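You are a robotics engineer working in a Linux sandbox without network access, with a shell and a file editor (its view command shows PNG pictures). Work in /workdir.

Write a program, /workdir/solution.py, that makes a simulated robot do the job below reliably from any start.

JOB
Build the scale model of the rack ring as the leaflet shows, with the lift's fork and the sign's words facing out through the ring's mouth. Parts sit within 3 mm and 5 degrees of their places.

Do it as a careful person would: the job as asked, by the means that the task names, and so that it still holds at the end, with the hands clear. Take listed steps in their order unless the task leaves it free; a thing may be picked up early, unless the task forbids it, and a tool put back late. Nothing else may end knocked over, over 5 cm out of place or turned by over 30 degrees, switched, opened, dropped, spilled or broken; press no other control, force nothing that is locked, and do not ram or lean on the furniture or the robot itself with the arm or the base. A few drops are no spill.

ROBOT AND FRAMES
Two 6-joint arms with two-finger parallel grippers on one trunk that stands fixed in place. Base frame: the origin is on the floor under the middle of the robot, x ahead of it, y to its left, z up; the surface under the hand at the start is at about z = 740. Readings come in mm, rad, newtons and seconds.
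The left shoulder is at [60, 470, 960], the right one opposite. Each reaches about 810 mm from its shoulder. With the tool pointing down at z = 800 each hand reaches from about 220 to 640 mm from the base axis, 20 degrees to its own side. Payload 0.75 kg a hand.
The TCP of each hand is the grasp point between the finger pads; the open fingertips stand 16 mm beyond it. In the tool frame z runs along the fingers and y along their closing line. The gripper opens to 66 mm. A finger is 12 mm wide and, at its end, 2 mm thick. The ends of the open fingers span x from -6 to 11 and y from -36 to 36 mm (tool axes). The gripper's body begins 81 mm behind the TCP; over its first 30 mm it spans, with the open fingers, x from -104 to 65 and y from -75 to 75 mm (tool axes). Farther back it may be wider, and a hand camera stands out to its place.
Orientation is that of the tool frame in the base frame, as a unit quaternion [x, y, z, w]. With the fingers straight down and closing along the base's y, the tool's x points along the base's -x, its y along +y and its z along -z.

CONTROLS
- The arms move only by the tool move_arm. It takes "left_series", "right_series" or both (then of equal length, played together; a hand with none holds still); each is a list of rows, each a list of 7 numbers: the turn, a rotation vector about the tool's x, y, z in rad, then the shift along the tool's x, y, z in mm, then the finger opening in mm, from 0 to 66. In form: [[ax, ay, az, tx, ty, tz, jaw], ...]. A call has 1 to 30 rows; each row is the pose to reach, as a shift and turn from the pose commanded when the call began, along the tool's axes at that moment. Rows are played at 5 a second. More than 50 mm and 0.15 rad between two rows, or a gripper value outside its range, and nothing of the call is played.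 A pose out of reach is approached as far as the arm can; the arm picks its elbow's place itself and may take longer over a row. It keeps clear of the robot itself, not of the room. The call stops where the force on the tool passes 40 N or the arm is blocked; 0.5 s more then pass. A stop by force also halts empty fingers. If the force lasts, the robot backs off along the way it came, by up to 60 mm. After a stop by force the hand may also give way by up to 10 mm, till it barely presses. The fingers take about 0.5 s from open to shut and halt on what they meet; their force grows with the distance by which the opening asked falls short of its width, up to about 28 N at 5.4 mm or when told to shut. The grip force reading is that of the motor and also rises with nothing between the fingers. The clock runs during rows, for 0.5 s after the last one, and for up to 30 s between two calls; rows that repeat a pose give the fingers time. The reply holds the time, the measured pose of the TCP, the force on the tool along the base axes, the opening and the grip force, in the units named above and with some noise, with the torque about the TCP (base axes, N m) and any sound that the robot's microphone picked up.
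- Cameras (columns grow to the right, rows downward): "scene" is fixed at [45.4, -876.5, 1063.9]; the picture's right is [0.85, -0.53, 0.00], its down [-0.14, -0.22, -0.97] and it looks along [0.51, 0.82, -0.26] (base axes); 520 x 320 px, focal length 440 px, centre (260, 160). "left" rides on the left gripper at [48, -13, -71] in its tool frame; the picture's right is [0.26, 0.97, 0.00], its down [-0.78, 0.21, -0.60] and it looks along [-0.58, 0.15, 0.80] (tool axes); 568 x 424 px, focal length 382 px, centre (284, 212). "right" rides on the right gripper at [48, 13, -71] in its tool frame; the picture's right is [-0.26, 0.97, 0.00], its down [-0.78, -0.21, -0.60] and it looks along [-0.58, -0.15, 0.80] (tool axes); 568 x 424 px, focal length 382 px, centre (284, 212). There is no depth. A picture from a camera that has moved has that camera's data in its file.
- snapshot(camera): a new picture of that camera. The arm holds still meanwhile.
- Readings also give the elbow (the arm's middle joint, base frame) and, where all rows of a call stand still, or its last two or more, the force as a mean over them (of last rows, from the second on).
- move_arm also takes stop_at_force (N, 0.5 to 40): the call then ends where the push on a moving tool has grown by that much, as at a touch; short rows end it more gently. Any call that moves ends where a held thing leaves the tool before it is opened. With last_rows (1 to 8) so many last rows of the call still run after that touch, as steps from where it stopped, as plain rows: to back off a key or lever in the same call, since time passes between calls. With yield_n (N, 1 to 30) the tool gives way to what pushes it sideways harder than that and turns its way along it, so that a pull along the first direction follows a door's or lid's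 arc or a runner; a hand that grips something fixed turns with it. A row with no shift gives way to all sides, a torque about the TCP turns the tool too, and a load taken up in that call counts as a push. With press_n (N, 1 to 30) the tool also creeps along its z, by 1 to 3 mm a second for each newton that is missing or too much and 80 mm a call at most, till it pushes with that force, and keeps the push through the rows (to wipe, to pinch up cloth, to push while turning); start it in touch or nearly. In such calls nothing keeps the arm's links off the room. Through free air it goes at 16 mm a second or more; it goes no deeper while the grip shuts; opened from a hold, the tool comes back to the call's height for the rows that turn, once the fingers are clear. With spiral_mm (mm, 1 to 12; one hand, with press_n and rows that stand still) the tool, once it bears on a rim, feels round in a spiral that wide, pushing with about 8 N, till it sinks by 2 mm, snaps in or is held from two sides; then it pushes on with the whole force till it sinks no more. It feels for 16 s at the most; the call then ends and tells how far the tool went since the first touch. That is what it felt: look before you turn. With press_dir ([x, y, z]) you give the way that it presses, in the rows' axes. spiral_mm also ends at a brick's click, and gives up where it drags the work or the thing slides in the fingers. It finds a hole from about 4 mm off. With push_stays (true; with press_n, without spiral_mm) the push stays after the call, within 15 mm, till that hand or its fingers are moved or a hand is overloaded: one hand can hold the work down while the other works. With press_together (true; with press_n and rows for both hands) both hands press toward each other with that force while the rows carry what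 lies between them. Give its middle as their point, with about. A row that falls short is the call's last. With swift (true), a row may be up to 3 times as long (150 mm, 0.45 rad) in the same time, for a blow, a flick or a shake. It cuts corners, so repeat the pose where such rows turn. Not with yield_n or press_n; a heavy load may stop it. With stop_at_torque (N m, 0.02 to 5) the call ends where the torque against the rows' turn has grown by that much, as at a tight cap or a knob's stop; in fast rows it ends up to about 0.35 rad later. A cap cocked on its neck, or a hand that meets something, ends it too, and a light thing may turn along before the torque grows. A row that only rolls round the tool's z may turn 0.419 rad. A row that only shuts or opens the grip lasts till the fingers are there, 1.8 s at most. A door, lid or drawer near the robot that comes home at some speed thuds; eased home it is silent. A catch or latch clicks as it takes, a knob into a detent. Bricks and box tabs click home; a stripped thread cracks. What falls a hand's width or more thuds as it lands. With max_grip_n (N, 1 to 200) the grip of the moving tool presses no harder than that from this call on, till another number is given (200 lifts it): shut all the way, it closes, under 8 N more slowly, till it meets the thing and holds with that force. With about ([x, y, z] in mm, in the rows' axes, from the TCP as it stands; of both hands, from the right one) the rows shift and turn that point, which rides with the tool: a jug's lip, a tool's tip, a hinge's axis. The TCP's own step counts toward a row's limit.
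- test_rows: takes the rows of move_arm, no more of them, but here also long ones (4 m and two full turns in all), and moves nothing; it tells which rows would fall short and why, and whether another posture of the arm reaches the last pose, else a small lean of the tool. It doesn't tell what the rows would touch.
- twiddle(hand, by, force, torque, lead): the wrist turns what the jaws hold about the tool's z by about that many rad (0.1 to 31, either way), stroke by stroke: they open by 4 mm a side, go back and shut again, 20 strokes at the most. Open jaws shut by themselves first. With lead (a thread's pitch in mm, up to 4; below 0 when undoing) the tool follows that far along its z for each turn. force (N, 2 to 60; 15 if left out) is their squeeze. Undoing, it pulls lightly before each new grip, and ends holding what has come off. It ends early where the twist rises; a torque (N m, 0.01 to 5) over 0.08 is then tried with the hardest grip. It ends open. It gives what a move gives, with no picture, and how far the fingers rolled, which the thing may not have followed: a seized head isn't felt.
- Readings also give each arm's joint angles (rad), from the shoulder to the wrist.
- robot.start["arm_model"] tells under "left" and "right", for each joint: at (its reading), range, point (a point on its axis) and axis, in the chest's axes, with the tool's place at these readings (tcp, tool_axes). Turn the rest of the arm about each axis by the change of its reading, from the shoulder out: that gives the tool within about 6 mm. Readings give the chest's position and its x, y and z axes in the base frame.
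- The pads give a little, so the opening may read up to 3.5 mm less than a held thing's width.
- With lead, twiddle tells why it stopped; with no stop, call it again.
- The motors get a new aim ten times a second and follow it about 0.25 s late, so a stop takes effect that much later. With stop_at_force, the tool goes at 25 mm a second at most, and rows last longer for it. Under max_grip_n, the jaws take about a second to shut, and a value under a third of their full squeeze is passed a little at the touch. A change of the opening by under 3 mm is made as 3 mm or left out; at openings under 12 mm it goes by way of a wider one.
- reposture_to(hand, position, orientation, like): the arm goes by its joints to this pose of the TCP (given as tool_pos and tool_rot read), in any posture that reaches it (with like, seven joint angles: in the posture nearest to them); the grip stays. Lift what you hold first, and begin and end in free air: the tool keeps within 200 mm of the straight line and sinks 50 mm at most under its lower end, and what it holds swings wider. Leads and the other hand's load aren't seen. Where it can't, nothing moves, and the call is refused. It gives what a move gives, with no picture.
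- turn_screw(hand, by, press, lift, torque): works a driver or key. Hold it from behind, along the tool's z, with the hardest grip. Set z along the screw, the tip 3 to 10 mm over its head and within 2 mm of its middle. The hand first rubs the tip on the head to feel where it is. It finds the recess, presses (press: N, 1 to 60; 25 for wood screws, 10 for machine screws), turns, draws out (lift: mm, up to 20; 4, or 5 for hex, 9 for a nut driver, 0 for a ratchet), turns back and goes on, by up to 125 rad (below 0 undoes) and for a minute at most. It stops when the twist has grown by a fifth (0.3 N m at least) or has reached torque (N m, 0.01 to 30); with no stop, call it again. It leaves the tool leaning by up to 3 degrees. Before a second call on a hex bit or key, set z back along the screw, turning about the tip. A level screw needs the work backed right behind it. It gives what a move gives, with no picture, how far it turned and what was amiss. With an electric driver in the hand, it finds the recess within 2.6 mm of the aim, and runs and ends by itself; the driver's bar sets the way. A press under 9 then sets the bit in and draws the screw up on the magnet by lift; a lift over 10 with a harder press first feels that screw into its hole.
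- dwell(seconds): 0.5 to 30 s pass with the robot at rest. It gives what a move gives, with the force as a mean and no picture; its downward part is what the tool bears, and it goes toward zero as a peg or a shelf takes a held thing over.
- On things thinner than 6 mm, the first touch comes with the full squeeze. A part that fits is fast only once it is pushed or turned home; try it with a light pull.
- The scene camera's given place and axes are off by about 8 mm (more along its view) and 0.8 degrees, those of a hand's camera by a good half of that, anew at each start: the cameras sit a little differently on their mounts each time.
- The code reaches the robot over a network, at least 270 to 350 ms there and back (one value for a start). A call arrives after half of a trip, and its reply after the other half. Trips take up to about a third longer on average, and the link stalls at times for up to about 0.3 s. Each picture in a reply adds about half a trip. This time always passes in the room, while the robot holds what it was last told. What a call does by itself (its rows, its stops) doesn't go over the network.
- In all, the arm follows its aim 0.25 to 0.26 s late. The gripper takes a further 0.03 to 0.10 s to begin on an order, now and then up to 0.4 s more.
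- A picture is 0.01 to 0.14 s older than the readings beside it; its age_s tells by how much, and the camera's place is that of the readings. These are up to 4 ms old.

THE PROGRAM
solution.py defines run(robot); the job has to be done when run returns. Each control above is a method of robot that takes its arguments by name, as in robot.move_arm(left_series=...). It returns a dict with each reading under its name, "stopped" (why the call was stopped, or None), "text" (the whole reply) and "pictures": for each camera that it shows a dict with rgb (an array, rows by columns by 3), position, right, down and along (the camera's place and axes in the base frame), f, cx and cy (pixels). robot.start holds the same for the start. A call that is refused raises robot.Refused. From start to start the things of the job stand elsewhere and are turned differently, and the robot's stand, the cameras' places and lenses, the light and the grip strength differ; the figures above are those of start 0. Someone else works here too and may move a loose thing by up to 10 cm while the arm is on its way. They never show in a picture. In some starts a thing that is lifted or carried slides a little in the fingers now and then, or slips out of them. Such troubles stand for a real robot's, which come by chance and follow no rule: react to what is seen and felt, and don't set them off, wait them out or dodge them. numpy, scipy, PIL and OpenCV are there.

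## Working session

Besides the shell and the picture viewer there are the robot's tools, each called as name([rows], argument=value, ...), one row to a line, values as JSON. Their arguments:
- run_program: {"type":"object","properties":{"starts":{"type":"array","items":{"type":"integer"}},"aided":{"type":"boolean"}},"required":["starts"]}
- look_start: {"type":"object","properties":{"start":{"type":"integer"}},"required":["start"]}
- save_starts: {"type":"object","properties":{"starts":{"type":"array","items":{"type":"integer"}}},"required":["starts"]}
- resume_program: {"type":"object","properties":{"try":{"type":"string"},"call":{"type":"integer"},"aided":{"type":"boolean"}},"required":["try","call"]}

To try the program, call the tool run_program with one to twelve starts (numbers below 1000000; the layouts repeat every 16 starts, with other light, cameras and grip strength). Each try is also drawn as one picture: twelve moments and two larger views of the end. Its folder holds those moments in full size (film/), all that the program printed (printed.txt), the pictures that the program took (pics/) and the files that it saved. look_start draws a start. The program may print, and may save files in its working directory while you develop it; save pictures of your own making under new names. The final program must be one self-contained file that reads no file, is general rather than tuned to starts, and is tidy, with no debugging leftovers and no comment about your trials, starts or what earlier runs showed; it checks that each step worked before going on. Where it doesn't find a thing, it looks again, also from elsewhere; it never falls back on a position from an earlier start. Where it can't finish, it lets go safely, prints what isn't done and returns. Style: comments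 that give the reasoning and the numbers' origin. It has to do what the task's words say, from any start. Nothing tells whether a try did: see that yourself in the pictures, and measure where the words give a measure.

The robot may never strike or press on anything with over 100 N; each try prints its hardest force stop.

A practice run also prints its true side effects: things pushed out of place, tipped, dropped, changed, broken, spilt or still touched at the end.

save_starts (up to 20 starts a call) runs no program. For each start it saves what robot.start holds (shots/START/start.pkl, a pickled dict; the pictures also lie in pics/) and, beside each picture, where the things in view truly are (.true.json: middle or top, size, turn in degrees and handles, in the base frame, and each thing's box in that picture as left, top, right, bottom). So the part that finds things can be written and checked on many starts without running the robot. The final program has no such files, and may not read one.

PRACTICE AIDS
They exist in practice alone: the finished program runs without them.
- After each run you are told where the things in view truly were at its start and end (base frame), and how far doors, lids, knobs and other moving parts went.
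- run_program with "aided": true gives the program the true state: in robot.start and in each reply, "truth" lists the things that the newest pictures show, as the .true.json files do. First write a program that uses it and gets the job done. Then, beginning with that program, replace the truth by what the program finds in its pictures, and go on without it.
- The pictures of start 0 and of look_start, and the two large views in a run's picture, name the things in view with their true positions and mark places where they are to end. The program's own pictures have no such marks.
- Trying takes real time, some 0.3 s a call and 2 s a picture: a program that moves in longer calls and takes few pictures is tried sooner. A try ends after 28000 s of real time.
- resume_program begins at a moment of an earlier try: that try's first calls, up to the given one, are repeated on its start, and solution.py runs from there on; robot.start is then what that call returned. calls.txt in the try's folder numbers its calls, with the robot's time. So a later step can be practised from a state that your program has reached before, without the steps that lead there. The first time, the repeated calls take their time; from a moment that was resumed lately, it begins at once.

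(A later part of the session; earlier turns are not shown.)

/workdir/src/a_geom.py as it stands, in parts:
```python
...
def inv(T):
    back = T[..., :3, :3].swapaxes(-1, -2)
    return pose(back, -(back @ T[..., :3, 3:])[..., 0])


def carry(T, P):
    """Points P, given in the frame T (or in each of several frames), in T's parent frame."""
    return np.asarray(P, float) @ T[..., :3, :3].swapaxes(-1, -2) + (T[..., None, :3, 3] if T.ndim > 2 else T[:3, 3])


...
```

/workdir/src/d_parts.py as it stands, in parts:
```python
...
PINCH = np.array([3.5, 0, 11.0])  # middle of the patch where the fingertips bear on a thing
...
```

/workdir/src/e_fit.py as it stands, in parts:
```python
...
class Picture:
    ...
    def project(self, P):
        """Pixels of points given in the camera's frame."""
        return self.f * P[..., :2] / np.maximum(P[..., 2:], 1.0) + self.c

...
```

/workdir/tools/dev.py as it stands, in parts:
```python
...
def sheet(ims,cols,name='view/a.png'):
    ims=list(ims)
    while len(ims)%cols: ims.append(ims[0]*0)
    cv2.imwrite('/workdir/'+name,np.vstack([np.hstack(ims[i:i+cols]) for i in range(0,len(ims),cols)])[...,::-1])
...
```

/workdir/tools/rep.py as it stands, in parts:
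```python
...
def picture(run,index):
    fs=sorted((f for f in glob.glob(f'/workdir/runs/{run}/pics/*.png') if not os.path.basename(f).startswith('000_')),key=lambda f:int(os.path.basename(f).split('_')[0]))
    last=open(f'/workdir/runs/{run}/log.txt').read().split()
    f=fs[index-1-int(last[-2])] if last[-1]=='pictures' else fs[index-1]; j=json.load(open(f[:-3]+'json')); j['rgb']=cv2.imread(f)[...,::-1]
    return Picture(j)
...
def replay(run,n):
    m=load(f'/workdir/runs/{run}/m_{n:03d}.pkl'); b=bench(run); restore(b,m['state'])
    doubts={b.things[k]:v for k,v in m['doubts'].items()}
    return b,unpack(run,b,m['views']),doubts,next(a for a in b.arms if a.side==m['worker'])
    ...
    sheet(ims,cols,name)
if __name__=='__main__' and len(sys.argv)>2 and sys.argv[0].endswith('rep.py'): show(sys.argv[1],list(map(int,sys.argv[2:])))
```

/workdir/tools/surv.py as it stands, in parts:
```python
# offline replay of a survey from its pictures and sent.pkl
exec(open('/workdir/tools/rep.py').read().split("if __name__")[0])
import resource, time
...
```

```bash
cd /workdir; echo == 49;  grep -v "creep\|slide\|glide" runs/043_start49/log.txt | grep -B34 -A6 "isn't in its" | grep -v travel | cut -c1-250; echo == 52;  grep -v "creep\|slide\|glide" runs/043_start52/log.txt | grep -B42 -A14 "wouldn't" | grep -v travel | cut -c1-220
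```

```text
== 49
[747 1237s]   poised [ 0.35 -0.6  -0.08  0.76  0.37  9.18]
[751 1243s]   grip [37.4 31.4 25.4  0.   0. ] width 29.6 force 26.7 moved [ 0.15 -0.34  0.03  1.09  0.12  0.47]
[754 1247s] m98  green-fo 165/0.80 [ 0.16 -0.42  0.51  1.71 -0.55  0.57]
[754 1247s] INSERT green-footed rack section green
[758 1262s] m99  board 57/0.81 [-0.35 -0.02  0.27 -0.04 -0.95  0.65] | green-fo 171/0.77 [-0.13  0.18  0.11 -0.39 -0.21 -0.02]
[765 1273s] m100  board 192/0.54 54/0.84 [ 0.13 -0.08 -0.12  0.23 -0.35  0.43] | green-fo 83/0.57 172/0.79 [-0.06 -0.1   0.    0.19 -0.11  0.05]
[771 1282s] m101  board 164/0.76 74/0.86 [ 0.17  0.05 -0.02 -0.36  0.44 -0.16] | green-fo 76/0.63 173/0.77 [-0.09 -0.11 -0.01  0.22 -0.18  0.02]
[774 1287s]   poised [-0.23 -0.22  0.13  1.02 -1.04  8.52]
[778 1290s] m102  board 166/0.67 76/0.85 [-0.04  0.05  0.03  0.28 -0.31 -0.24] | green-fo 79/0.66 173/0.76 [-0.03  0.11  0.06 -0.21 -0.06 -0.01]
[787 1301s]   lowered to 0.2964052445751122
[788 1303s]   grip [34.2 34.2 34.2] width 34.4 force 0.1 moved [ 0.09 -0.05  0.07  0.01  0.57  0.12]
[792 1307s] m103  green-fo 183/0.76 [-2.1   1.03 -0.15 -2.59 -3.46  0.4 ]
[793 1310s]   grip [43.4 43.4] width 43.6 force 0.0 moved [ 0.17 -0.07  0.08  0.19  0.59 -0.14]
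[795 1311s] m104  green-fo 166/0.73 [-0.14 -0.02  0.   -2.04 -3.66 -0.59]
[796 1314s]   grip [34.2 34.2 34.2] width 35.2 force 0.8 moved [ 0.07 -0.06 -0.07  0.02  0.07  0.58]
[801 1318s] m105  green-fo 181/0.79 [-0.31  0.19  0.08  2.48  3.68  0.78]
[802 1321s]   grip [43.4 43.4] width 43.2 force 0.1 moved [ 0.27 -0.13  0.09  0.47  0.93  0.28]
[804 1322s] m106  green-fo 170/0.72 [-0.51  0.1   0.04 -1.9  -3.38 -0.15]
[809 1328s] m107 AMISS ['green-footed rack section'] board 167/0.67 149/0.73 [0. 0. 0. 0. 0. 0.] | green-fo 115/0.16 158/0.23 [0. 0. 0. 0. 0. 0.]
[816 1347s] m108 AMISS ['green-footed rack section'] board 119/0.58 132/0.76 [0. 0. 0. 0. 0. 0.] | green-fo 178/0.19 295/0.29 [0. 0. 0. 0. 0. 0.]
[822 1360s] m109  board 123/0.70 136/0.62 127/0.54 246/0.78 [ 0.03 -0.11 -0.27 -0.66  0.23  0.44] | green-fo 197/0.31 305/0.40 230/0.49 239/0.69 [-8.07  3.73 -2.22 -3.57 -4.05  6.24]
[822 1360s] SITS green-footed rack section False [ -5.12 -10.67  -1.86   7.6   -3.96   6.81]
[828 1379s] m110  board 119/0.73 110/0.72 116/0.54 228/0.83 83/0.86 122/0.85 [ 0.13  0.12  0.2  -0.14  0.13 -0.15] | green-fo 187/0.61 306/0.68 213/0.62 242/0.76 240/0.79 278/0.76 [-3.38  2.67 -0.48 -4.8  -4.94  1.23]
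[828 1379s] SITS green-footed rack section False [ -7.62 -14.23  -2.47  12.5   -8.91   8.31]
[828 1379s] PRINT The green-footed rack section isn't in its place.
[828 1379s] ======== ADVANCE green
[828 1379s] PICK green-footed rack section right cost 1.2 lean 23 at [ 423.16 -145.91  760.52] spot None
[832 1398s] m111  green-fo 186/0.85 [-0.56  0.35  0.02  0.04 -0.97  0.06]
[835 1402s] m112  green-fo 186/0.85 199/0.85 [-0.02  0.05  0.01 -0.1  -0.05  0.03]
== 52
[462 820s] m56  board 115/0.67 0/0.00 [-0.01 -0.07  0.28  0.06 -1.26  0.12] | plain ra 100/0.73 83/0.82 [-0.1  -0.05 -0.06 -0.01 -0.04  0.13]
[465 824s]   poised [ 0.01 -0.01 -0.25 -0.63 -0.92  7.94]
[469 828s] m57  board 116/0.63 0/0.00 [-0.06  0.01 -0.01 -0.1  -0.25 -0.12] | plain ra 104/0.63 83/0.80 [ 0.01  0.01 -0.05  0.   -0.12 -0.07]
[483 845s]   lowered to 2.4418507067913424
[484 846s]   grip [28.4 28.4 28.4] width 28.2 force 0.1 moved [ 0.07  0.16 -0.08 -0.51  0.09 -0.17]
[488 850s] m58  plain ra 86/0.82 [ 0.82  0.59 -0.51 -0.15  1.3  -1.91]
[489 852s]   grip [36.4 36.4] width 36.2 force 0.0 moved [-0.08  0.04 -0.01 -0.15 -0.23  0.03]
[491 854s] m59  plain ra 101/0.81 [ 0.09 -0.03 -0.1  -0.14  0.14 -0.22]
[496 860s] m60  board 123/0.78 0/0.00 [ 0.19 -0.11  0.13  0.69  0.09 -0.24] | plain ra 86/0.72 108/0.84 [ 0.02 -0.08  0.33  0.64 -0.2  -0.05]
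[496 860s] SITS plain rack section 3 True [ 0.17  0.01 -0.08 -0.79 -0.29  0.07]
[496 860s] ======== ADVANCE left
[496 860s] PICK plain rack section 2 left cost 1.0 lean 30 at [286.96 315.1  740.65] spot None
[499 868s] m61  plain ra 189/0.84 [ 0.06  0.06 -0.25 -0.49  0.93  0.08]
[502 872s] m62  plain ra 194/0.81 202/0.82 [ 0.08  0.01  0.04 -0.16  0.25  0.08]
[505 877s]   poised [ 0.16 -0.28  0.17  0.69  0.96  6.53]
[509 883s]   grip [37.4 31.4 25.4  0.   0. ] width 29.4 force 28.3 moved [ 0.07 -0.13 -0.12  0.48  0.04  0.02]
[512 887s] m63  plain ra 164/0.83 [-0.09  0.03  0.1  -0.25  0.37  0.23]
[512 887s] INSERT plain rack section 2 left
[515 893s] m64  board 122/0.85 [ 0.07 -0.04 -0.12 -0.03 -0.05  0.72] | plain ra 164/0.84 [ 0.04 -0.14 -0.04  0.12  0.16  0.08]
[522 907s] m65  board 193/0.78 115/0.84 [-0.08 -0.18 -0.02  0.07  0.02  0.08] | plain ra 152/0.65 164/0.85 [-0.05 -0.16  0.04  0.29 -0.09  0.05]
[528 915s] m66  board 149/0.83 120/0.85 [-0.03  0.14  0.02 -0.    0.08 -0.25] | plain ra 134/0.77 164/0.76 [ 0.3   0.06  0.03 -0.09  0.52 -0.13]
[531 920s]   poised [-0.07 -0.33 -0.13  1.41 -0.06  9.3 ]
[535 923s] m67  board 149/0.83 120/0.85 [ 0.02 -0.01 -0.    0.03 -0.23 -0.02] | plain ra 134/0.73 163/0.72 [-0.03 -0.01 -0.02  0.02 -0.03 -0.03]
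[547 938s]   poised [ 0.2   0.03 -0.1   0.01  1.8   6.78]
[551 941s] m68  board 147/0.85 119/0.78 [-0.36 -0.19 -0.04 -0.21  0.16  0.01] | plain ra 131/0.62 164/0.69 [ 0.43  0.11  0.39 -0.15  0.5  -0.74]
[568 962s]   poised [ 0.06 -0.21 -0.18  1.49  0.18  9.98]
[572 965s] m69  board 150/0.82 128/0.78 [ 0.12 -0.09  0.03  0.31 -0.08 -0.04] | plain ra 134/0.53 166/0.68 [ 0.45 -0.19  0.01  0.33  0.79 -0.24]
[583 979s]   poised [-0.01 -0.42  0.05  1.56 -0.62  9.52]
[587 982s] m70  board 147/0.82 129/0.80 [-0.13 -0.02  0.02  0.03  0.06  0.09] | plain ra 131/0.53 166/0.69 [ 0.22  0.29  0.08 -0.54  0.43  0.12]
[603 1002s]   poised [-0.04 -0.18  0.05  0.43  0.64 11.69]
[607 1005s] m71  board 149/0.82 131/0.77 [ 0.06  0.01 -0.04 -0.21  0.15 -0.15] | plain ra 134/0.53 168/0.69 [ 0.17 -0.19 -0.01  0.33  0.31 -0.01]
[620 1021s]   poised [-0.27 -0.5  -0.14  2.15 -1.9  10.6 ]
[624 1024s] m72  board 145/0.83 143/0.76 [-0.01 -0.01  0.04  0.09 -0.05 -0.03] | plain ra 133/0.54 169/0.69 [ 0.05 -0.14  0.04  0.24  0.08 -0.03]
[643 1047s]   poised [-0.64 -0.7   0.33  3.89 -1.65 12.26]
[647 1050s] m73  board 144/0.77 139/0.77 [-0.13 -0.02 -0.01  0.25  0.1  -0.03] | plain ra 133/0.52 171/0.67 [ 0.43  0.32  0.1  -0.58  0.8   0.04]
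[660 1066s]   poised [-0.07 -0.11 -0.15  1.45  0.6   8.16]
[664 1070s] m74  board 149/0.83 131/0.78 [ 0.13  0.08 -0.01 -0.37 -0.16  0.23] | plain ra 129/0.52 170/0.67 [-0.    0.55 -0.02 -1.02 -0.01 -0.03]
[683 1092s]   poised [ 0.11 -0.17 -0.09  0.32  0.88  9.41]
[687 1096s] m75  board 146/0.79 136/0.74 [-0.03 -0.05  0.02  0.4  -0.05 -0.09] | plain ra 136/0.59 174/0.66 [ 0.55 -0.29  0.01  0.52  1.03  0.03]
[700 1113s] PRINT Trouble: the plain rack section 2 wouldn't go in.
[700 1113s] ======== ADVANCE left
[700 1113s] INSERT plain rack section 2 left
[703 1116s] m76  board 120/0.85 [ 0.44  0.29 -0.   -0.39 -0.    0.28] | plain ra 171/0.68 [-0.71  0.09  0.04 -0.22 -1.28  0.1 ]
[710 1126s] m77  board 208/0.84 126/0.84 [ 0.04 -0.06 -0.04 -0.01 -0.01 -0.22] | plain ra 159/0.77 185/0.84 [ 3.68 -0.89 -0.02  1.66  6.83  0.05]
[716 1137s] m78  board 164/0.80 152/0.84 [-0.13  0.   -0.02  0.08  0.12  0.02] | plain ra 106/0.62 187/0.74 [ 0.14  0.07 -0.03 -0.13  0.18 -0.14]
[719 1142s]   poised [ 0.04 -0.57 -0.24  2.38 -0.87 12.2 ]
[723 1146s] m79  board 163/0.79 159/0.84 [-0.01  0.01  0.05  0.21 -0.07  0.14] | plain ra 109/0.61 187/0.74 [-0.04 -0.06  0.03  0.12 -0.06  0.05]
[738 1164s]   lowered to 0.08509069133981484
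[739 1166s]   grip [34.1 34.1 34.1] width 34.2 force 0.0 moved [ 0.07 -0.29 -0.16  0.3  -0.27  0.51]
[743 1169s] m80  plain ra 190/0.72 [ 0.4   1.22  0.01 -2.88  1.87  0.18]
[744 1172s]   grip [43.4 43.4] width 43.2 force 0.0 moved [ 0.04 -0.39 -0.18  0.86 -0.24  0.21]
[746 1174s] m81  plain ra 208/0.71 [ 0.02 -0.03 -0.05 -0.03 -0.04 -0.14]
```

```bash
cd /workdir; sed -n '/^\[754 .*INSERT/,/^\[816 /p' runs/043_start49/log.txt | tail -32 | cut -c1-200; grep "PICK green" runs/043_start49/log.txt; cat > /tmp/t71.py <<'EOF'
exec(open('/workdir/tools/rep.py').read().split("if __name__")[0])
run=sys.argv[1]; ims=[]
for n in map(int,sys.argv[2:]):
    b,views,doubts,w=replay(run,n); v=views[-1]
    uv=v.picture.project(carry(inv(w.mount),PINCH)); im=cv2.resize(v.picture.rgb,None,fx=2,fy=2,interpolation=cv2.INTER_CUBIC)
    im=cv2.getRectSubPix(im,(600,400),tuple(uv*2+[0,-40])); cv2.putText(im,f'm{n}',(5,20),0,0.7,(255,0,0),2); ims.append(im)
sheet(ims,2)
EOF
python /tmp/t71.py 043_start49 102 103 104 105 106 107
```

```text
[774 1287s]   poised [-0.23 -0.22  0.13  1.02 -1.04  8.52]
[778 1290s] m102  board 166/0.67 76/0.85 [-0.04  0.05  0.03  0.28 -0.31 -0.24] | green-fo 79/0.66 173/0.76 [-0.03  0.11  0.06 -0.21 -0.06 -0.01]
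[779 1293s]     creep [ 1.36 -1.8  -1.52] -> [ 1.32 -0.18 -0.33] F [0.5, 0.9, 2.6] [-0.4  -0.3   0.05  0.15 -1.6   6.98]
[780 1294s]     creep [0.04 1.92 1.08] -> [-0.08 -0.86 -0.91] F [-1.6, -1.6, 1.4] [-0.23 -0.32 -0.03 -0.16 -0.5   6.12]
[781 1295s]     creep [-0.12  0.88 -3.  ] -> [-0.09 -0.19 -2.28] F [-1.3, -1.8, 0.6] [ 0.01 -0.34 -0.02 -0.14  0.16  3.91]
[782 1296s]     creep [ 1.4  -0.04 -2.4 ] -> [-0.21  0.07 -3.93] F [-3.0, -3.6, 1.5] [ 0.26 -0.43  0.06  0.23  0.65  0.03]
[783 1297s]     creep [ 0.6  1.8 -1.8] -> [ 0.3   0.18 -2.72] F [-3.8, -3.7, 0.9] [ 0.35 -0.46  0.03  0.11  0.51 -2.66]
[783 1297s]   home_in depth 2.5 True creeps 5 off [ 0.35 -0.46  0.03  0.11  0.51 -2.66]
[784 1298s]    slide [ 0.02  0.02 -4.34] -> [ 0.49  0.39 -3.6 ] F [-3.1, -2.8, 1.4] z 752.8
[785 1299s]    slide [-0.  0. -2.] -> [ 0.14  0.12 -0.01] F [-4.6, -4.4, 4.4] z 752.8
[786 1300s]    slide [-0. -0. -2.] -> [ 0.29  0.85 -0.22] F [-6.6, -3.9, 6.3] z 752.6
[787 1301s]    slide [-0.63 -0.96 -2.  ] -> [ 0.97  1.69 -0.  ] F [-4.6, -1.2, 6.5] z 752.6
[787 1301s]   lowered to 0.2964052445751122
[788 1303s]   grip [34.2 34.2 34.2] width 34.4 force 0.1 moved [ 0.09 -0.05  0.07  0.01  0.57  0.12]
[789 1304s]   glide miss [ 0.29 -0.13  0.13  0.49  1.24  2.28]
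[790 1306s]   glide miss [ 0.13 -0.02  0.09  0.22  0.44  2.09]
[792 1307s] m103  green-fo 183/0.76 [-2.1   1.03 -0.15 -2.59 -3.46  0.4 ]
[793 1310s]   grip [43.4 43.4] width 43.6 force 0.0 moved [ 0.17 -0.07  0.08  0.19  0.59 -0.14]
[795 1311s] m104  green-fo 166/0.73 [-0.14 -0.02  0.   -2.04 -3.66 -0.59]
[796 1314s]   grip [34.2 34.2 34.2] width 35.2 force 0.8 moved [ 0.07 -0.06 -0.07  0.02  0.07  0.58]
[797 1315s]   glide miss [ 0.12 -0.18  0.17  0.62  0.61  3.42]
[798 1316s]   glide miss [-0.01 -0.08  0.09  0.04 -0.    3.42]
[799 1317s]   glide miss [ 0.01 -0.01  0.03  0.01  0.07  3.52]
[801 1318s] m105  green-fo 181/0.79 [-0.31  0.19  0.08  2.48  3.68  0.78]
[802 1321s]   grip [43.4 43.4] width 43.2 force 0.1 moved [ 0.27 -0.13  0.09  0.47  0.93  0.28]
[804 1322s] m106  green-fo 170/0.72 [-0.51  0.1   0.04 -1.9  -3.38 -0.15]
[805 1325s]   glide miss [-0.08 -0.04  0.15 -0.95  0.52 -1.21]
[809 1328s] m107 AMISS ['green-footed rack section'] board 167/0.67 149/0.73 [0. 0. 0. 0. 0. 0.] | green-fo 115/0.16 158/0.23 [0. 0. 0. 0. 0. 0.]
[810 1337s]   travel right to [ 330.85 -398.58 1011.77] miss [ 0.1  -0.13 -0.04  0.85  0.92  1.77] width 43.2
[811 1340s]   travel left to [353.05 -24.32 939.02] miss [-0.2  -0.13 -0.19 -1.46 -1.27  0.75] width 66.0
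[814 1346s]   travel right to [ 432.67 -232.05  894.36] miss [-0.14 -0.15 -0.01 -0.44 -0.34  0.51] width 66.0
[816 1347s] m108 AMISS ['green-footed rack section'] board 119/0.58 132/0.76 [0. 0. 0. 0. 0. 0.] | green-fo 178/0.19 295/0.29 [0. 0. 0. 0. 0. 0.]
[738 1222s] PICK green-footed rack section right cost 0.5 lean 23 at [ 658.06 -401.66  740.95] spot None
[828 1379s] PICK green-footed rack section right cost 1.2 lean 23 at [ 423.16 -145.91  760.52] spot None
```

View /workdir/view/a.png

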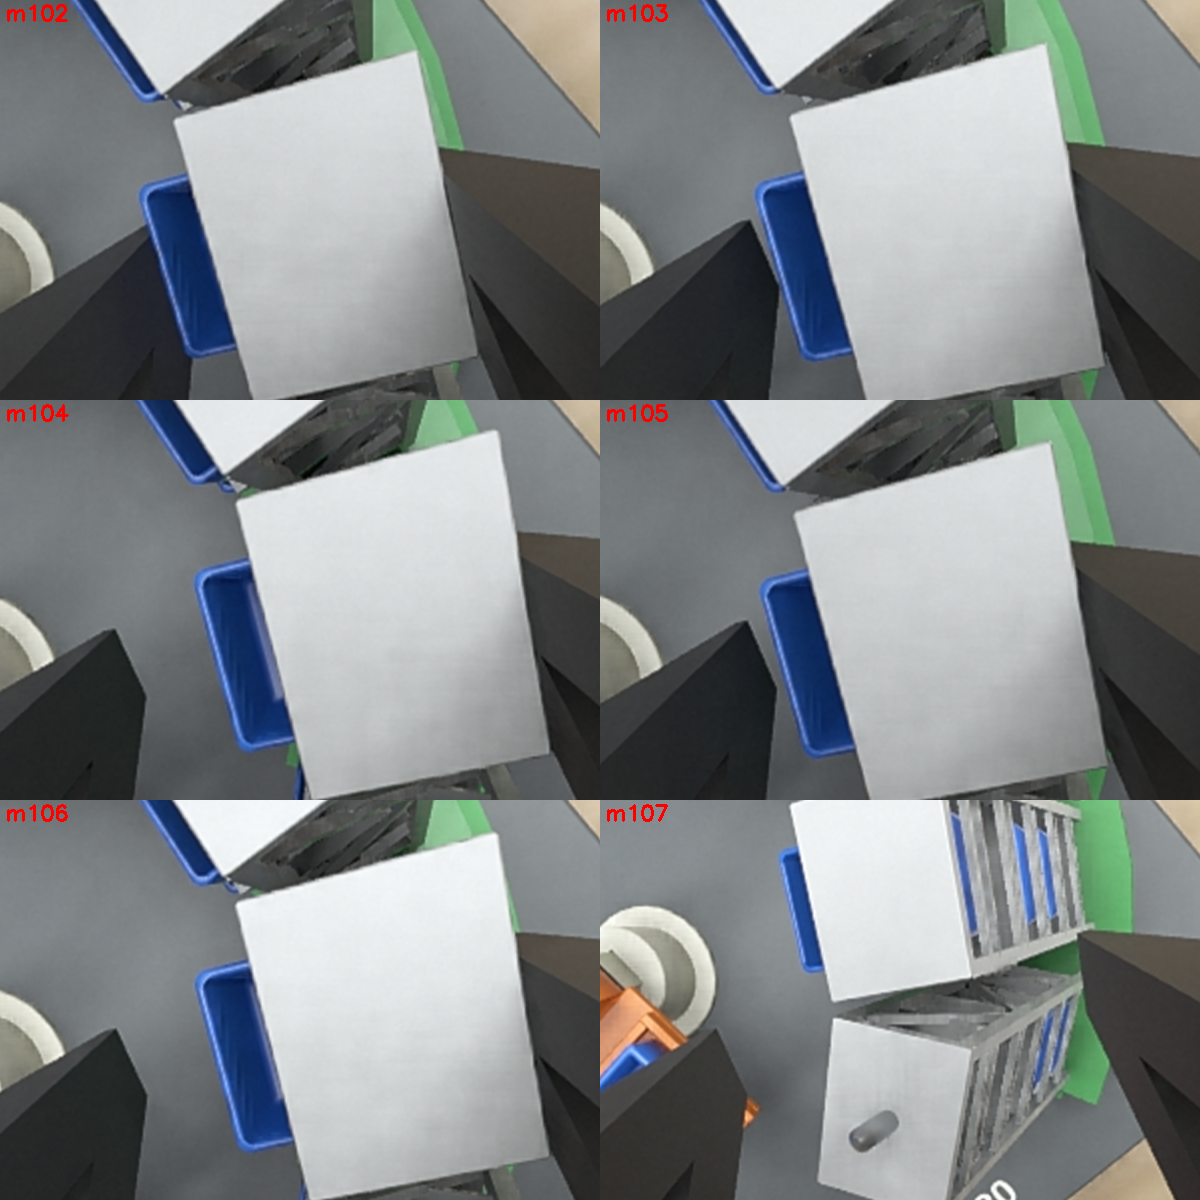

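```bash
cd /workdir; wc -l src/*; cat src/l_build.py
```

```text
    97 src/a_geom.py
    94 src/b_kin.py
   130 src/c_shape.py
   186 src/d_parts.py
   315 src/e_fit.py
    59 src/f_find.py
   192 src/g_world.py
   199 src/h_arm.py
   145 src/i_bench.py
   380 src/j_look.py
   152 src/k_plan.py
   411 src/l_build.py
  2360 total
# ======================================================================================
# Taking parts and putting them in their places
# ======================================================================================

GRASP_GATE = (2, 2, 2, 1.2, 1.2)
# Where a part comes down on the rim time after time, its aim is shifted by so many gates' widths.
FEELING_ROUND = ((0, 0), (0, 0), (0, 0), (0, 1.5), (0, -1.5), (1.5, 0), (-1.5, 0), (0, 3), (0, -3))


def squared(hold):
    """A thin part's hold once it hangs free, when it lies flat between the fingertips."""
    hold = shift(PINCH) @ turn(np.cross(hold[:3, 1] * np.sign(hold[1, 1]), Y)) @ shift(-PINCH) @ hold
    return hold @ shift(0, carry(inv(hold), PINCH)[1], 0)


class Builder(Planner):
    def __init__(self, robot):
        super().__init__(robot)
        self.suspects = []  # built-in things that a look has put in doubt
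        self.sign_read = False

    def make_room(self, arm, poses):
        """Park the other arm if it is near these tool poses."""
        other = self.other(arm)
        if clearance(arm.side, arm.solve(poses), OPEN, [], other=self.balls(other), table=False).min() < MARGIN:
            self.park(other)

    # ---- Taking

    def pick(self, move):
        part, arm, width = move.part, move.arm, move.width
        expected, seated, views = part.T, bool(part.base), []

        def sight():
            views.append(self.look(arm))
            if self.measure(views, {part: released(part) if seated else standing(part)}, arm):
                self.lose(part)
            if part.T is None or span(part.T @ move.grasp, expected @ move.grasp) > 25:
                raise Trouble(f"the {part.name} isn't where it was")

        start = part.T @ move.grasp @ shift(-BACK_OFF * Z)
        self.make_room(arm, np.r_[way_down(part, part.T, seated) @ move.grasp, [start]])
        self.travel(arm, arm.solve(start), width + SPARE)
        try:
            sight()
            arm.glide(shift(5 * Z) @ part.T @ move.grasp @ shift(-24 * Z), 10)
            sight()
            for grasp, width in part.ways_to_close(move.grasp, move.width, Scene(self, {}).sights(views, [part])):
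                aim = shift(PINCH), part.T @ grasp @ shift(PINCH), GRASP_GATE
                arm.poise(*aim)
                if not arm.home_in(*aim, 0) and arm.misses(*aim)[2] > 2.5:  # nearer than that, it has met the table
                    raise Trouble(f"the fingers didn't get round the {part.name}")
                arm.grip([width + 6, width, width - 6, 0, 0])
                if max(width - 4.5, 0.7) < arm.width < width + 4:  # the pads give by up to 3.5 mm
                    break
                self.open_from(arm, part, move.width)
                views.clear()
                sight()
            else:
                raise Trouble(f"the fingers didn't close on the {part.name}")
        except Trouble:
            self.let_go(arm, part, move.width)
            raise
        hold = inv(arm.tool()) @ part.T
        arm.hold = shift(-Y * (hold @ grasp)[1, 3]) @ hold  # the fingers have centred it
        arm.load, arm.span, arm.shaky, part.base = part, width, part.askew(move.grasp), None
        for T in way_down(part, arm.tool() @ arm.hold, seated)[-2::-1]:
            arm.glide(T @ inv(arm.hold), 9)
        if part.name == "sign":
            arm.hold, arm.shaky = squared(arm.hold), False
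        self.inspect(arm, [arm], {}, TWISTED if arm.shaky else GRIPPED)

    def inspect(self, arm, cameras, doubts, hold=HELD):
        """See how the load lies in the fingers now, and where these other things are."""
        part = arm.load
        for doubt in (hold, SLIPPED, TWISTED):
            views = [self.look(camera) for camera in cameras]
            if arm.width < 0.7:
                raise Trouble(f"the {part.name} has slipped out of the hand")
            amiss = self.measure(views, {**doubts, part: doubt}, arm)
            if not amiss:
                return
        self.suspects = [thing for thing in amiss if thing is not part]
        arm.shaky |= part in amiss and part.steady
        raise Trouble("not as expected: " + ", ".join(thing.name for thing in amiss))

    def let_go(self, arm, part, width):
        arm.load = None
        if arm.jaw < width:
            self.open_from(arm, part, width)
        arm.glide(arm.tool() @ shift(-BACK_OFF * Z), 12)

    def open_from(self, arm, part, width):
        """A fingertip may stay hooked behind a section's thin rail. It comes free as the slack fingers sink."""
        if not isinstance(part, Section) or arm.width < 10:
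            return arm.grip([max(width - 3, 3), width + 3, width + SPARE, width + SPARE])
        slack, pinched = arm.width + 5, carry(inv(part.T) @ arm.tool(), PINCH)

        def seen():
            return np.nan if self.measure([self.look(arm)], {part: DRAGGED}, arm) else carry(part.T, pinched)

        for _ in range(3):
            arm.grip([slack] * 3)
            top = arm.tool()[2, 3]
            for _ in range(3):
                if top - arm.tool()[2, 3] < 2:
                    arm.glide(shift(-3.5 * Z) @ arm.tool(), 4)
            before = seen()
            arm.grip([width + SPARE] * 2)
            if np.linalg.norm(seen() - before) < 3.5:  # a hooked section follows its finger by over 4 mm
                break

    # ---- Putting

    def seats(self, part):
        """A part's seat as the partner of each of its two tips gives it, standing as it truly does."""
        return [self.filled[name].T @ inv(seat_of(name)) @ seat_of(part.place) for name in (STEPS[part.place] * 2)[:2]]

    def target(self, part, height=0.0):
        """The upright pose, so far above its seat, in which a part's two tips are in line with its partners."""
        depth, up = min(height, part.sink), self.board.T[:3, 2]
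        tips = np.array([carry(seat, tip + depth * Z) for seat, tip in zip(self.seats(part), part.tips)]) + (height - depth) * Z
        across = unit(np.cross(up, tips[1] - tips[0]))
        R = np.c_[np.cross(across, up), across, up]
        return pose(R, tips.mean(0) - R @ part.tips.mean(0))

    def partners(self, part):
        return [self.filled[name] for name in STEPS[part.place] if name != "board"]

    def post_observer(self, arm, poses, doubts):
        """Bring the other hand's camera to where it will best show the held part against its partner."""
        part, observer = arm.load, self.other(arm)
        way = arm.solve(np.r_[poses @ inv(arm.hold), [poses[-1] @ inv(arm.hold) @ shift(-BACK_OFF * Z)]])
        for distance in ((140, 300), (300, 450)):
            Q = self.viewpoints(observer, carry(poses[-2], part.tips.mean(0)), distance, (10, 60), self.balls(arm, way), most=30)
            errors = []
            for q in Q:
                views = [View(self.arms, a, a.lens) for a in (arm, observer)]
                for view in views:
                    view.reads = {arm: arm.reading_at(way[-3]), observer: observer.reading_at(q)}
                errors.append(self.foreseen_error(part, views, {**doubts, part: GRIPPED}))
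            if self.look_from(observer, Q, 12 * np.array(errors)):
                return [observer]
        return []

    def foreseen_error(self, part, views, doubts):
        """How far (mm) such views would leave the part's tips in doubt against its partner."""
        scene = Scene(self, doubts)
        sights = scene.sights(views, doubts)
        index = free_vars(sights)
        H = block_diag(*(var.info for var in index))
        for s in sights:
            J, w = s.equations(index, 1.0, 0.6)
            H += J.T @ (w[:, None] * J)
        chain = scene.chain(part, views[0])
        tips, axes = np.repeat(carry(product(chain), part.tips), 3, 0), np.tile(np.diag([1, 1, 0.5]), (2, 1))
        L = leverage(chain, tips, axes, index) - leverage(scene.chains[self.filled[STEPS[part.place][0]]], tips, axes, index)
        return np.sqrt(np.trace(L @ np.linalg.solve(H, L.T)) / 2)

    def lower(self, arm, target):
        """Feel the load down its line, target(height), till it bears. Returns the height at which it does."""
        part, owed, wound = arm.load, 0.0, np.zeros(2)

        def standing_at():
            tips = carry(part.T, part.tips.mean(0))
            above = tips[2] - carry(target(0), part.tips.mean(0))[2]
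            return above, (carry(target(above), part.tips.mean(0)) - tips)[:2]

        height, miss = standing_at()
        for _ in range(40):
            # Its partner guides it, so a small miss is one of the estimate, and one that lasts isn't fought.
            step, aside = np.clip(height, 2, 5), unit(miss) * max(norm(miss) - 0.5, 0) * (norm(wound) < 4)
            arm.slide([*aside, -step])
            before, (height, miss) = (height, miss), standing_at()
            wound += aside - before[1] + miss
            owed = 0 if before[0] - height > max(0.5 * step, 0.7) else owed + step - before[0] + height
            if owed > (TOUCH if height < 2.5 else 2 * TOUCH) or height < -4:
                break
        return height

    def set_down(self, move):
        part, arm, spot = move.part, move.arm, move.spot
        if spot is None:
            raise Trouble("there is nowhere to set a part down")
        poses = way_down(part, spot, False)
        self.make_room(arm, poses @ inv(arm.hold))
        self.travel(arm, arm.solve(poses[0] @ inv(arm.hold)))
        try:
            self.inspect(arm, [arm], {self.board: SURVEYED})
        except Trouble:  # a load that can't be made out is better stood down by feel than carried on
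            if self.suspects or arm.width < 0.7:
                raise
        arm.glide(shift(8 * Z) @ spot @ inv(arm.hold), 10)
        self.lower(arm, lambda height: shift(height * Z) @ spot)
        part.floor, part.T = spot[2, 3], flat(*part.T[:2, 3], spot[2, 3], yaw_of(part.T))
        self.let_go(arm, part, arm.span)

    def insert(self, arm, alike):
        part = arm.load
        arm.hold = arm.hold @ alike
        partners = self.partners(part)
        doubts = {self.board: SURVEYED, **{partner: partner.slop for partner in partners}}
        poses = way_down(part, self.board.T @ seat_of(part.place), True)
        self.make_room(arm, poses @ inv(arm.hold))
        self.travel(arm, arm.solve(poses[0] @ inv(arm.hold)))
        self.inspect(arm, [arm], {self.board: SURVEYED})
        cameras = self.post_observer(arm, poses, doubts) + [arm]
        inspect = functools.partial(self.inspect, arm, cameras, doubts)
        inspect()
        try:
            self.mate(arm, inspect)
        except Trouble:
            if arm.width > 0.7:
                arm.glide(shift(Z * (poses[0, 2, 3] - part.T[2, 3])) @ arm.tool(), 6)
            raise
        self.filled[part.place], part.base = part, partners[0] if len(partners) == 1 else self.board
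        part.move_to(part.T)
        self.suspects = partners + [part]
        self.let_go(arm, part, arm.span)
        if not self.verdict(self.suspects, [self.look(camera) for camera in cameras]):
            self.suspects = []

    def mate(self, arm, inspect):
        """Line the load up over its partners by sight, and feel it home."""
        part, target = arm.load, functools.partial(self.target, arm.load)
        middle = shift(part.tips.mean(0))
        for offset in part.entry[1:]:
            arm.glide(target(offset[2]) @ shift(*offset[:2], 0) @ inv(arm.hold), 8)
        inspect()
        for aside in FEELING_ROUND:
            def aim():
                return arm.hold @ middle, target(part.sink) @ middle @ shift(*(aside * part.gate[3:]), 0), part.gate

            for _ in range(2):
                arm.poise(*aim())
                inspect()
                if np.abs(arm.misses(*aim())[1][:3]).max() < 1.3:
                    break
            if part.name == "bin":  # pressing on the tray would tip the mast, so it is let go just above its floor
                if arm.home_in(*aim(), 0) or arm.misses(*aim())[2] < 1:
                    return
            elif arm.home_in(*aim(), 2.5) and self.lower(arm, target) < 2.5:
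                return
        raise Trouble(f"the {part.name} wouldn't go in")

    # ---- Checking

    def sits(self, part):
        """Whether a part is home on its partners. One that has caught on something stands 4 mm or more too high."""
        seats = self.seats(part)
        misses = np.array([carry(inv(seat) @ part.T, tip) - tip for seat, tip in zip(seats, part.tips)])
        return misses[:, 2].max() < 2 and norm(misses).max() < 3 and norm(gap(part.T, seats[0])[:3]) < 4.5 * DEG

    def verdict(self, things, views):
        """Those of the built-in things that these views don't show in their places."""
        parts = [thing for thing in things if thing is not self.board]
        doubts = {self.board: SURVEYED, **{part: released(part) for part in parts}}
        return self.measure(views, doubts, views[-1].arm) or [part for part in parts if not self.sits(part)]

    def review(self, things):
        """Look at built-in things from more and more sides. Those that stay wrong are taken off the books."""
        views, middle = [], np.mean([carry(thing.T, thing.shape.centre) for thing in things], 0)
        for _ in range(3):
            for arm in [arm for arm in self.arms if not arm.load]:
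                views += self.peek(arm, middle, (150, 280), (25, 70), views)
            if not views:
                raise Trouble("the model couldn't be looked at")
            wrong = self.verdict(things, views)
            if not wrong:
                return
        parts = [part for part in wrong if part is not self.board]
        if not parts:
            self.lose(self.board)
        for part in parts[::-1]:
            if not any(part.place in STEPS.get(place, ()) for place in self.filled):
                print(f"The {part.name} isn't in its place.")
                del self.filled[part.place]

    def lose(self, thing):
        """Forget a thing's pose, and that of all that it carries. It may have been moved by 10 cm."""
        was, height = carry(thing.T, thing.shape.centre), thing.shape.corners[:, 2].max() + DECK
        thing.T = thing.base = None
        for other in self.known():
            if other.base and other.base.T is None:
                other.T, height = None, 150
        self.lost[thing] = was, keep_out(circle(100 + thing.shape.radius, 12) + was[:2], height)
        self.sign_read &= thing.name != "sign"

    def find_lost(self):
        """Search round the last known spot of each lost thing, and then ever farther."""
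        for thing, (was, _) in list(self.lost.items()):
            views = []
            for reach in (130, 170, 300, 1000):
                area = np.clip(was[[0, 0, 1, 1]] + reach * np.array([-1, 1, -1, 1]), *np.reshape(TABLE_AREA, (2, 2)).repeat(2, 0).T)
                self.sweep(views, area, 2 if reach < 200 else 4)
                self.find_in_holder(views)
                for floor in (TABLE, TABLE + DECK):
                    if thing.T is None:
                        thing.floor = floor
                        self.search([thing], views, area + thing.shape.radius * np.array([-1, 1, -1, 1]))
                if thing.T is not None:
                    del self.lost[thing]
                    break
            else:
                raise GiveUp(f"the {thing.name} wasn't found")
        for thing in self.things.values():
            if thing.base:
                thing.T = thing.base.T @ thing.seat

    # ---- The job

    def choose(self, place):
        """The next move for a place; the plain sections are alike, so it takes the one that is easiest to bring."""
        parts = [part for part in self.things.values() if isinstance(part, Part)]
        if not any(part.place == place for part in parts):
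            name = "plain" if place in ("right", "back", "left") else place
            moves = []
            for part in [part for part in parts if part.place is None and part.name.startswith(name)]:
                part.place = place
                moves.append(self.plan(part))
                part.place = None
            cheapest(moves).part.place = place
        part = next(part for part in parts if part.place == place)
        move = self.plan(part)
        if move.cost == np.inf and not self.holder_of(part):
            move = cheapest(self.clearing(part))
        if move.cost == np.inf:
            raise Trouble(f"no grasp brings the {part.name} to its place")
        return move

    def advance(self, place):
        """Make one move toward filling a place."""
        self.empty_hands(but=place)
        if place == "sign" and not self.sign_read:
            self.read_sign()
            self.sign_read = True
        move = self.choose(place)
        if not self.holder_of(move.part):
            self.pick(move)
            move = self.plan(move.part) if move.part.place == place else move
        if move.spot is not None:
            self.set_down(move)
        elif np.isfinite(move.cost):
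            self.insert(move.arm, move.alike)

    def empty_hands(self, but="none"):
        for part in [arm.load for arm in self.arms if arm.load and arm.load.place != but]:
            self.set_down(self.aside(part, self.spots(part)))

    def take_stock(self):
        """Make sure of whatever has been lost or is in doubt."""
        for arm in self.arms:
            if arm.load and arm.width < 0.7:
                self.lose(arm.load)
                arm.load = None
        self.find_lost()
        if self.suspects:
            self.review(self.suspects)
            self.suspects = []
            self.find_lost()

    def approve(self):
        """Go over the finished model once more, as later work may have disturbed earlier work."""
        for places in (("mast", "fork", "bin"), ("right", "back", "left"), ("red", "green", "tie beam", "sign")):
            self.review([self.filled[place] for place in places])
        if "sign" in self.filled and not self.read_sign():
            del self.filled["sign"]

    def missing(self):
        return [place for place in STEPS if place not in self.filled]

    def build(self):
        tries, troubles = collections.Counter(), 0
        while True:
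            tries[len(self.missing())] += 1
            if max(tries.values()) > 14:
                raise GiveUp("it took too many tries")
            try:
                self.take_stock()
                if troubles % 4 == 3:  # the hold may be what is wrong
                    self.empty_hands()
                if self.missing():
                    self.advance(self.missing()[0])
                else:
                    self.approve()
                    if not self.missing():
                        return
                troubles = 0
            except (Trouble, self.robot.Refused) as trouble:
                print(f"Trouble: {trouble}.")
                troubles += 1

    def retire(self):
        """Set down whatever is still held, and take the hands away."""
        for step in [self.empty_hands] * 3 + [functools.partial(self.park, arm) for arm in self.arms * 2]:
            try:
                step()
            except (Trouble, self.robot.Refused) as trouble:
                print(f"Trouble: {trouble}.")


def run(robot):
    builder = Builder(robot)
    try:
        builder.survey()
        builder.build()
        print("The model is built.")
    except (Trouble, GiveUp, robot.Refused) as reason:
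        print(f"Gave up: {reason}. Not done: {', '.join(builder.missing()) or 'the last check'}.")
    builder.retire()
```

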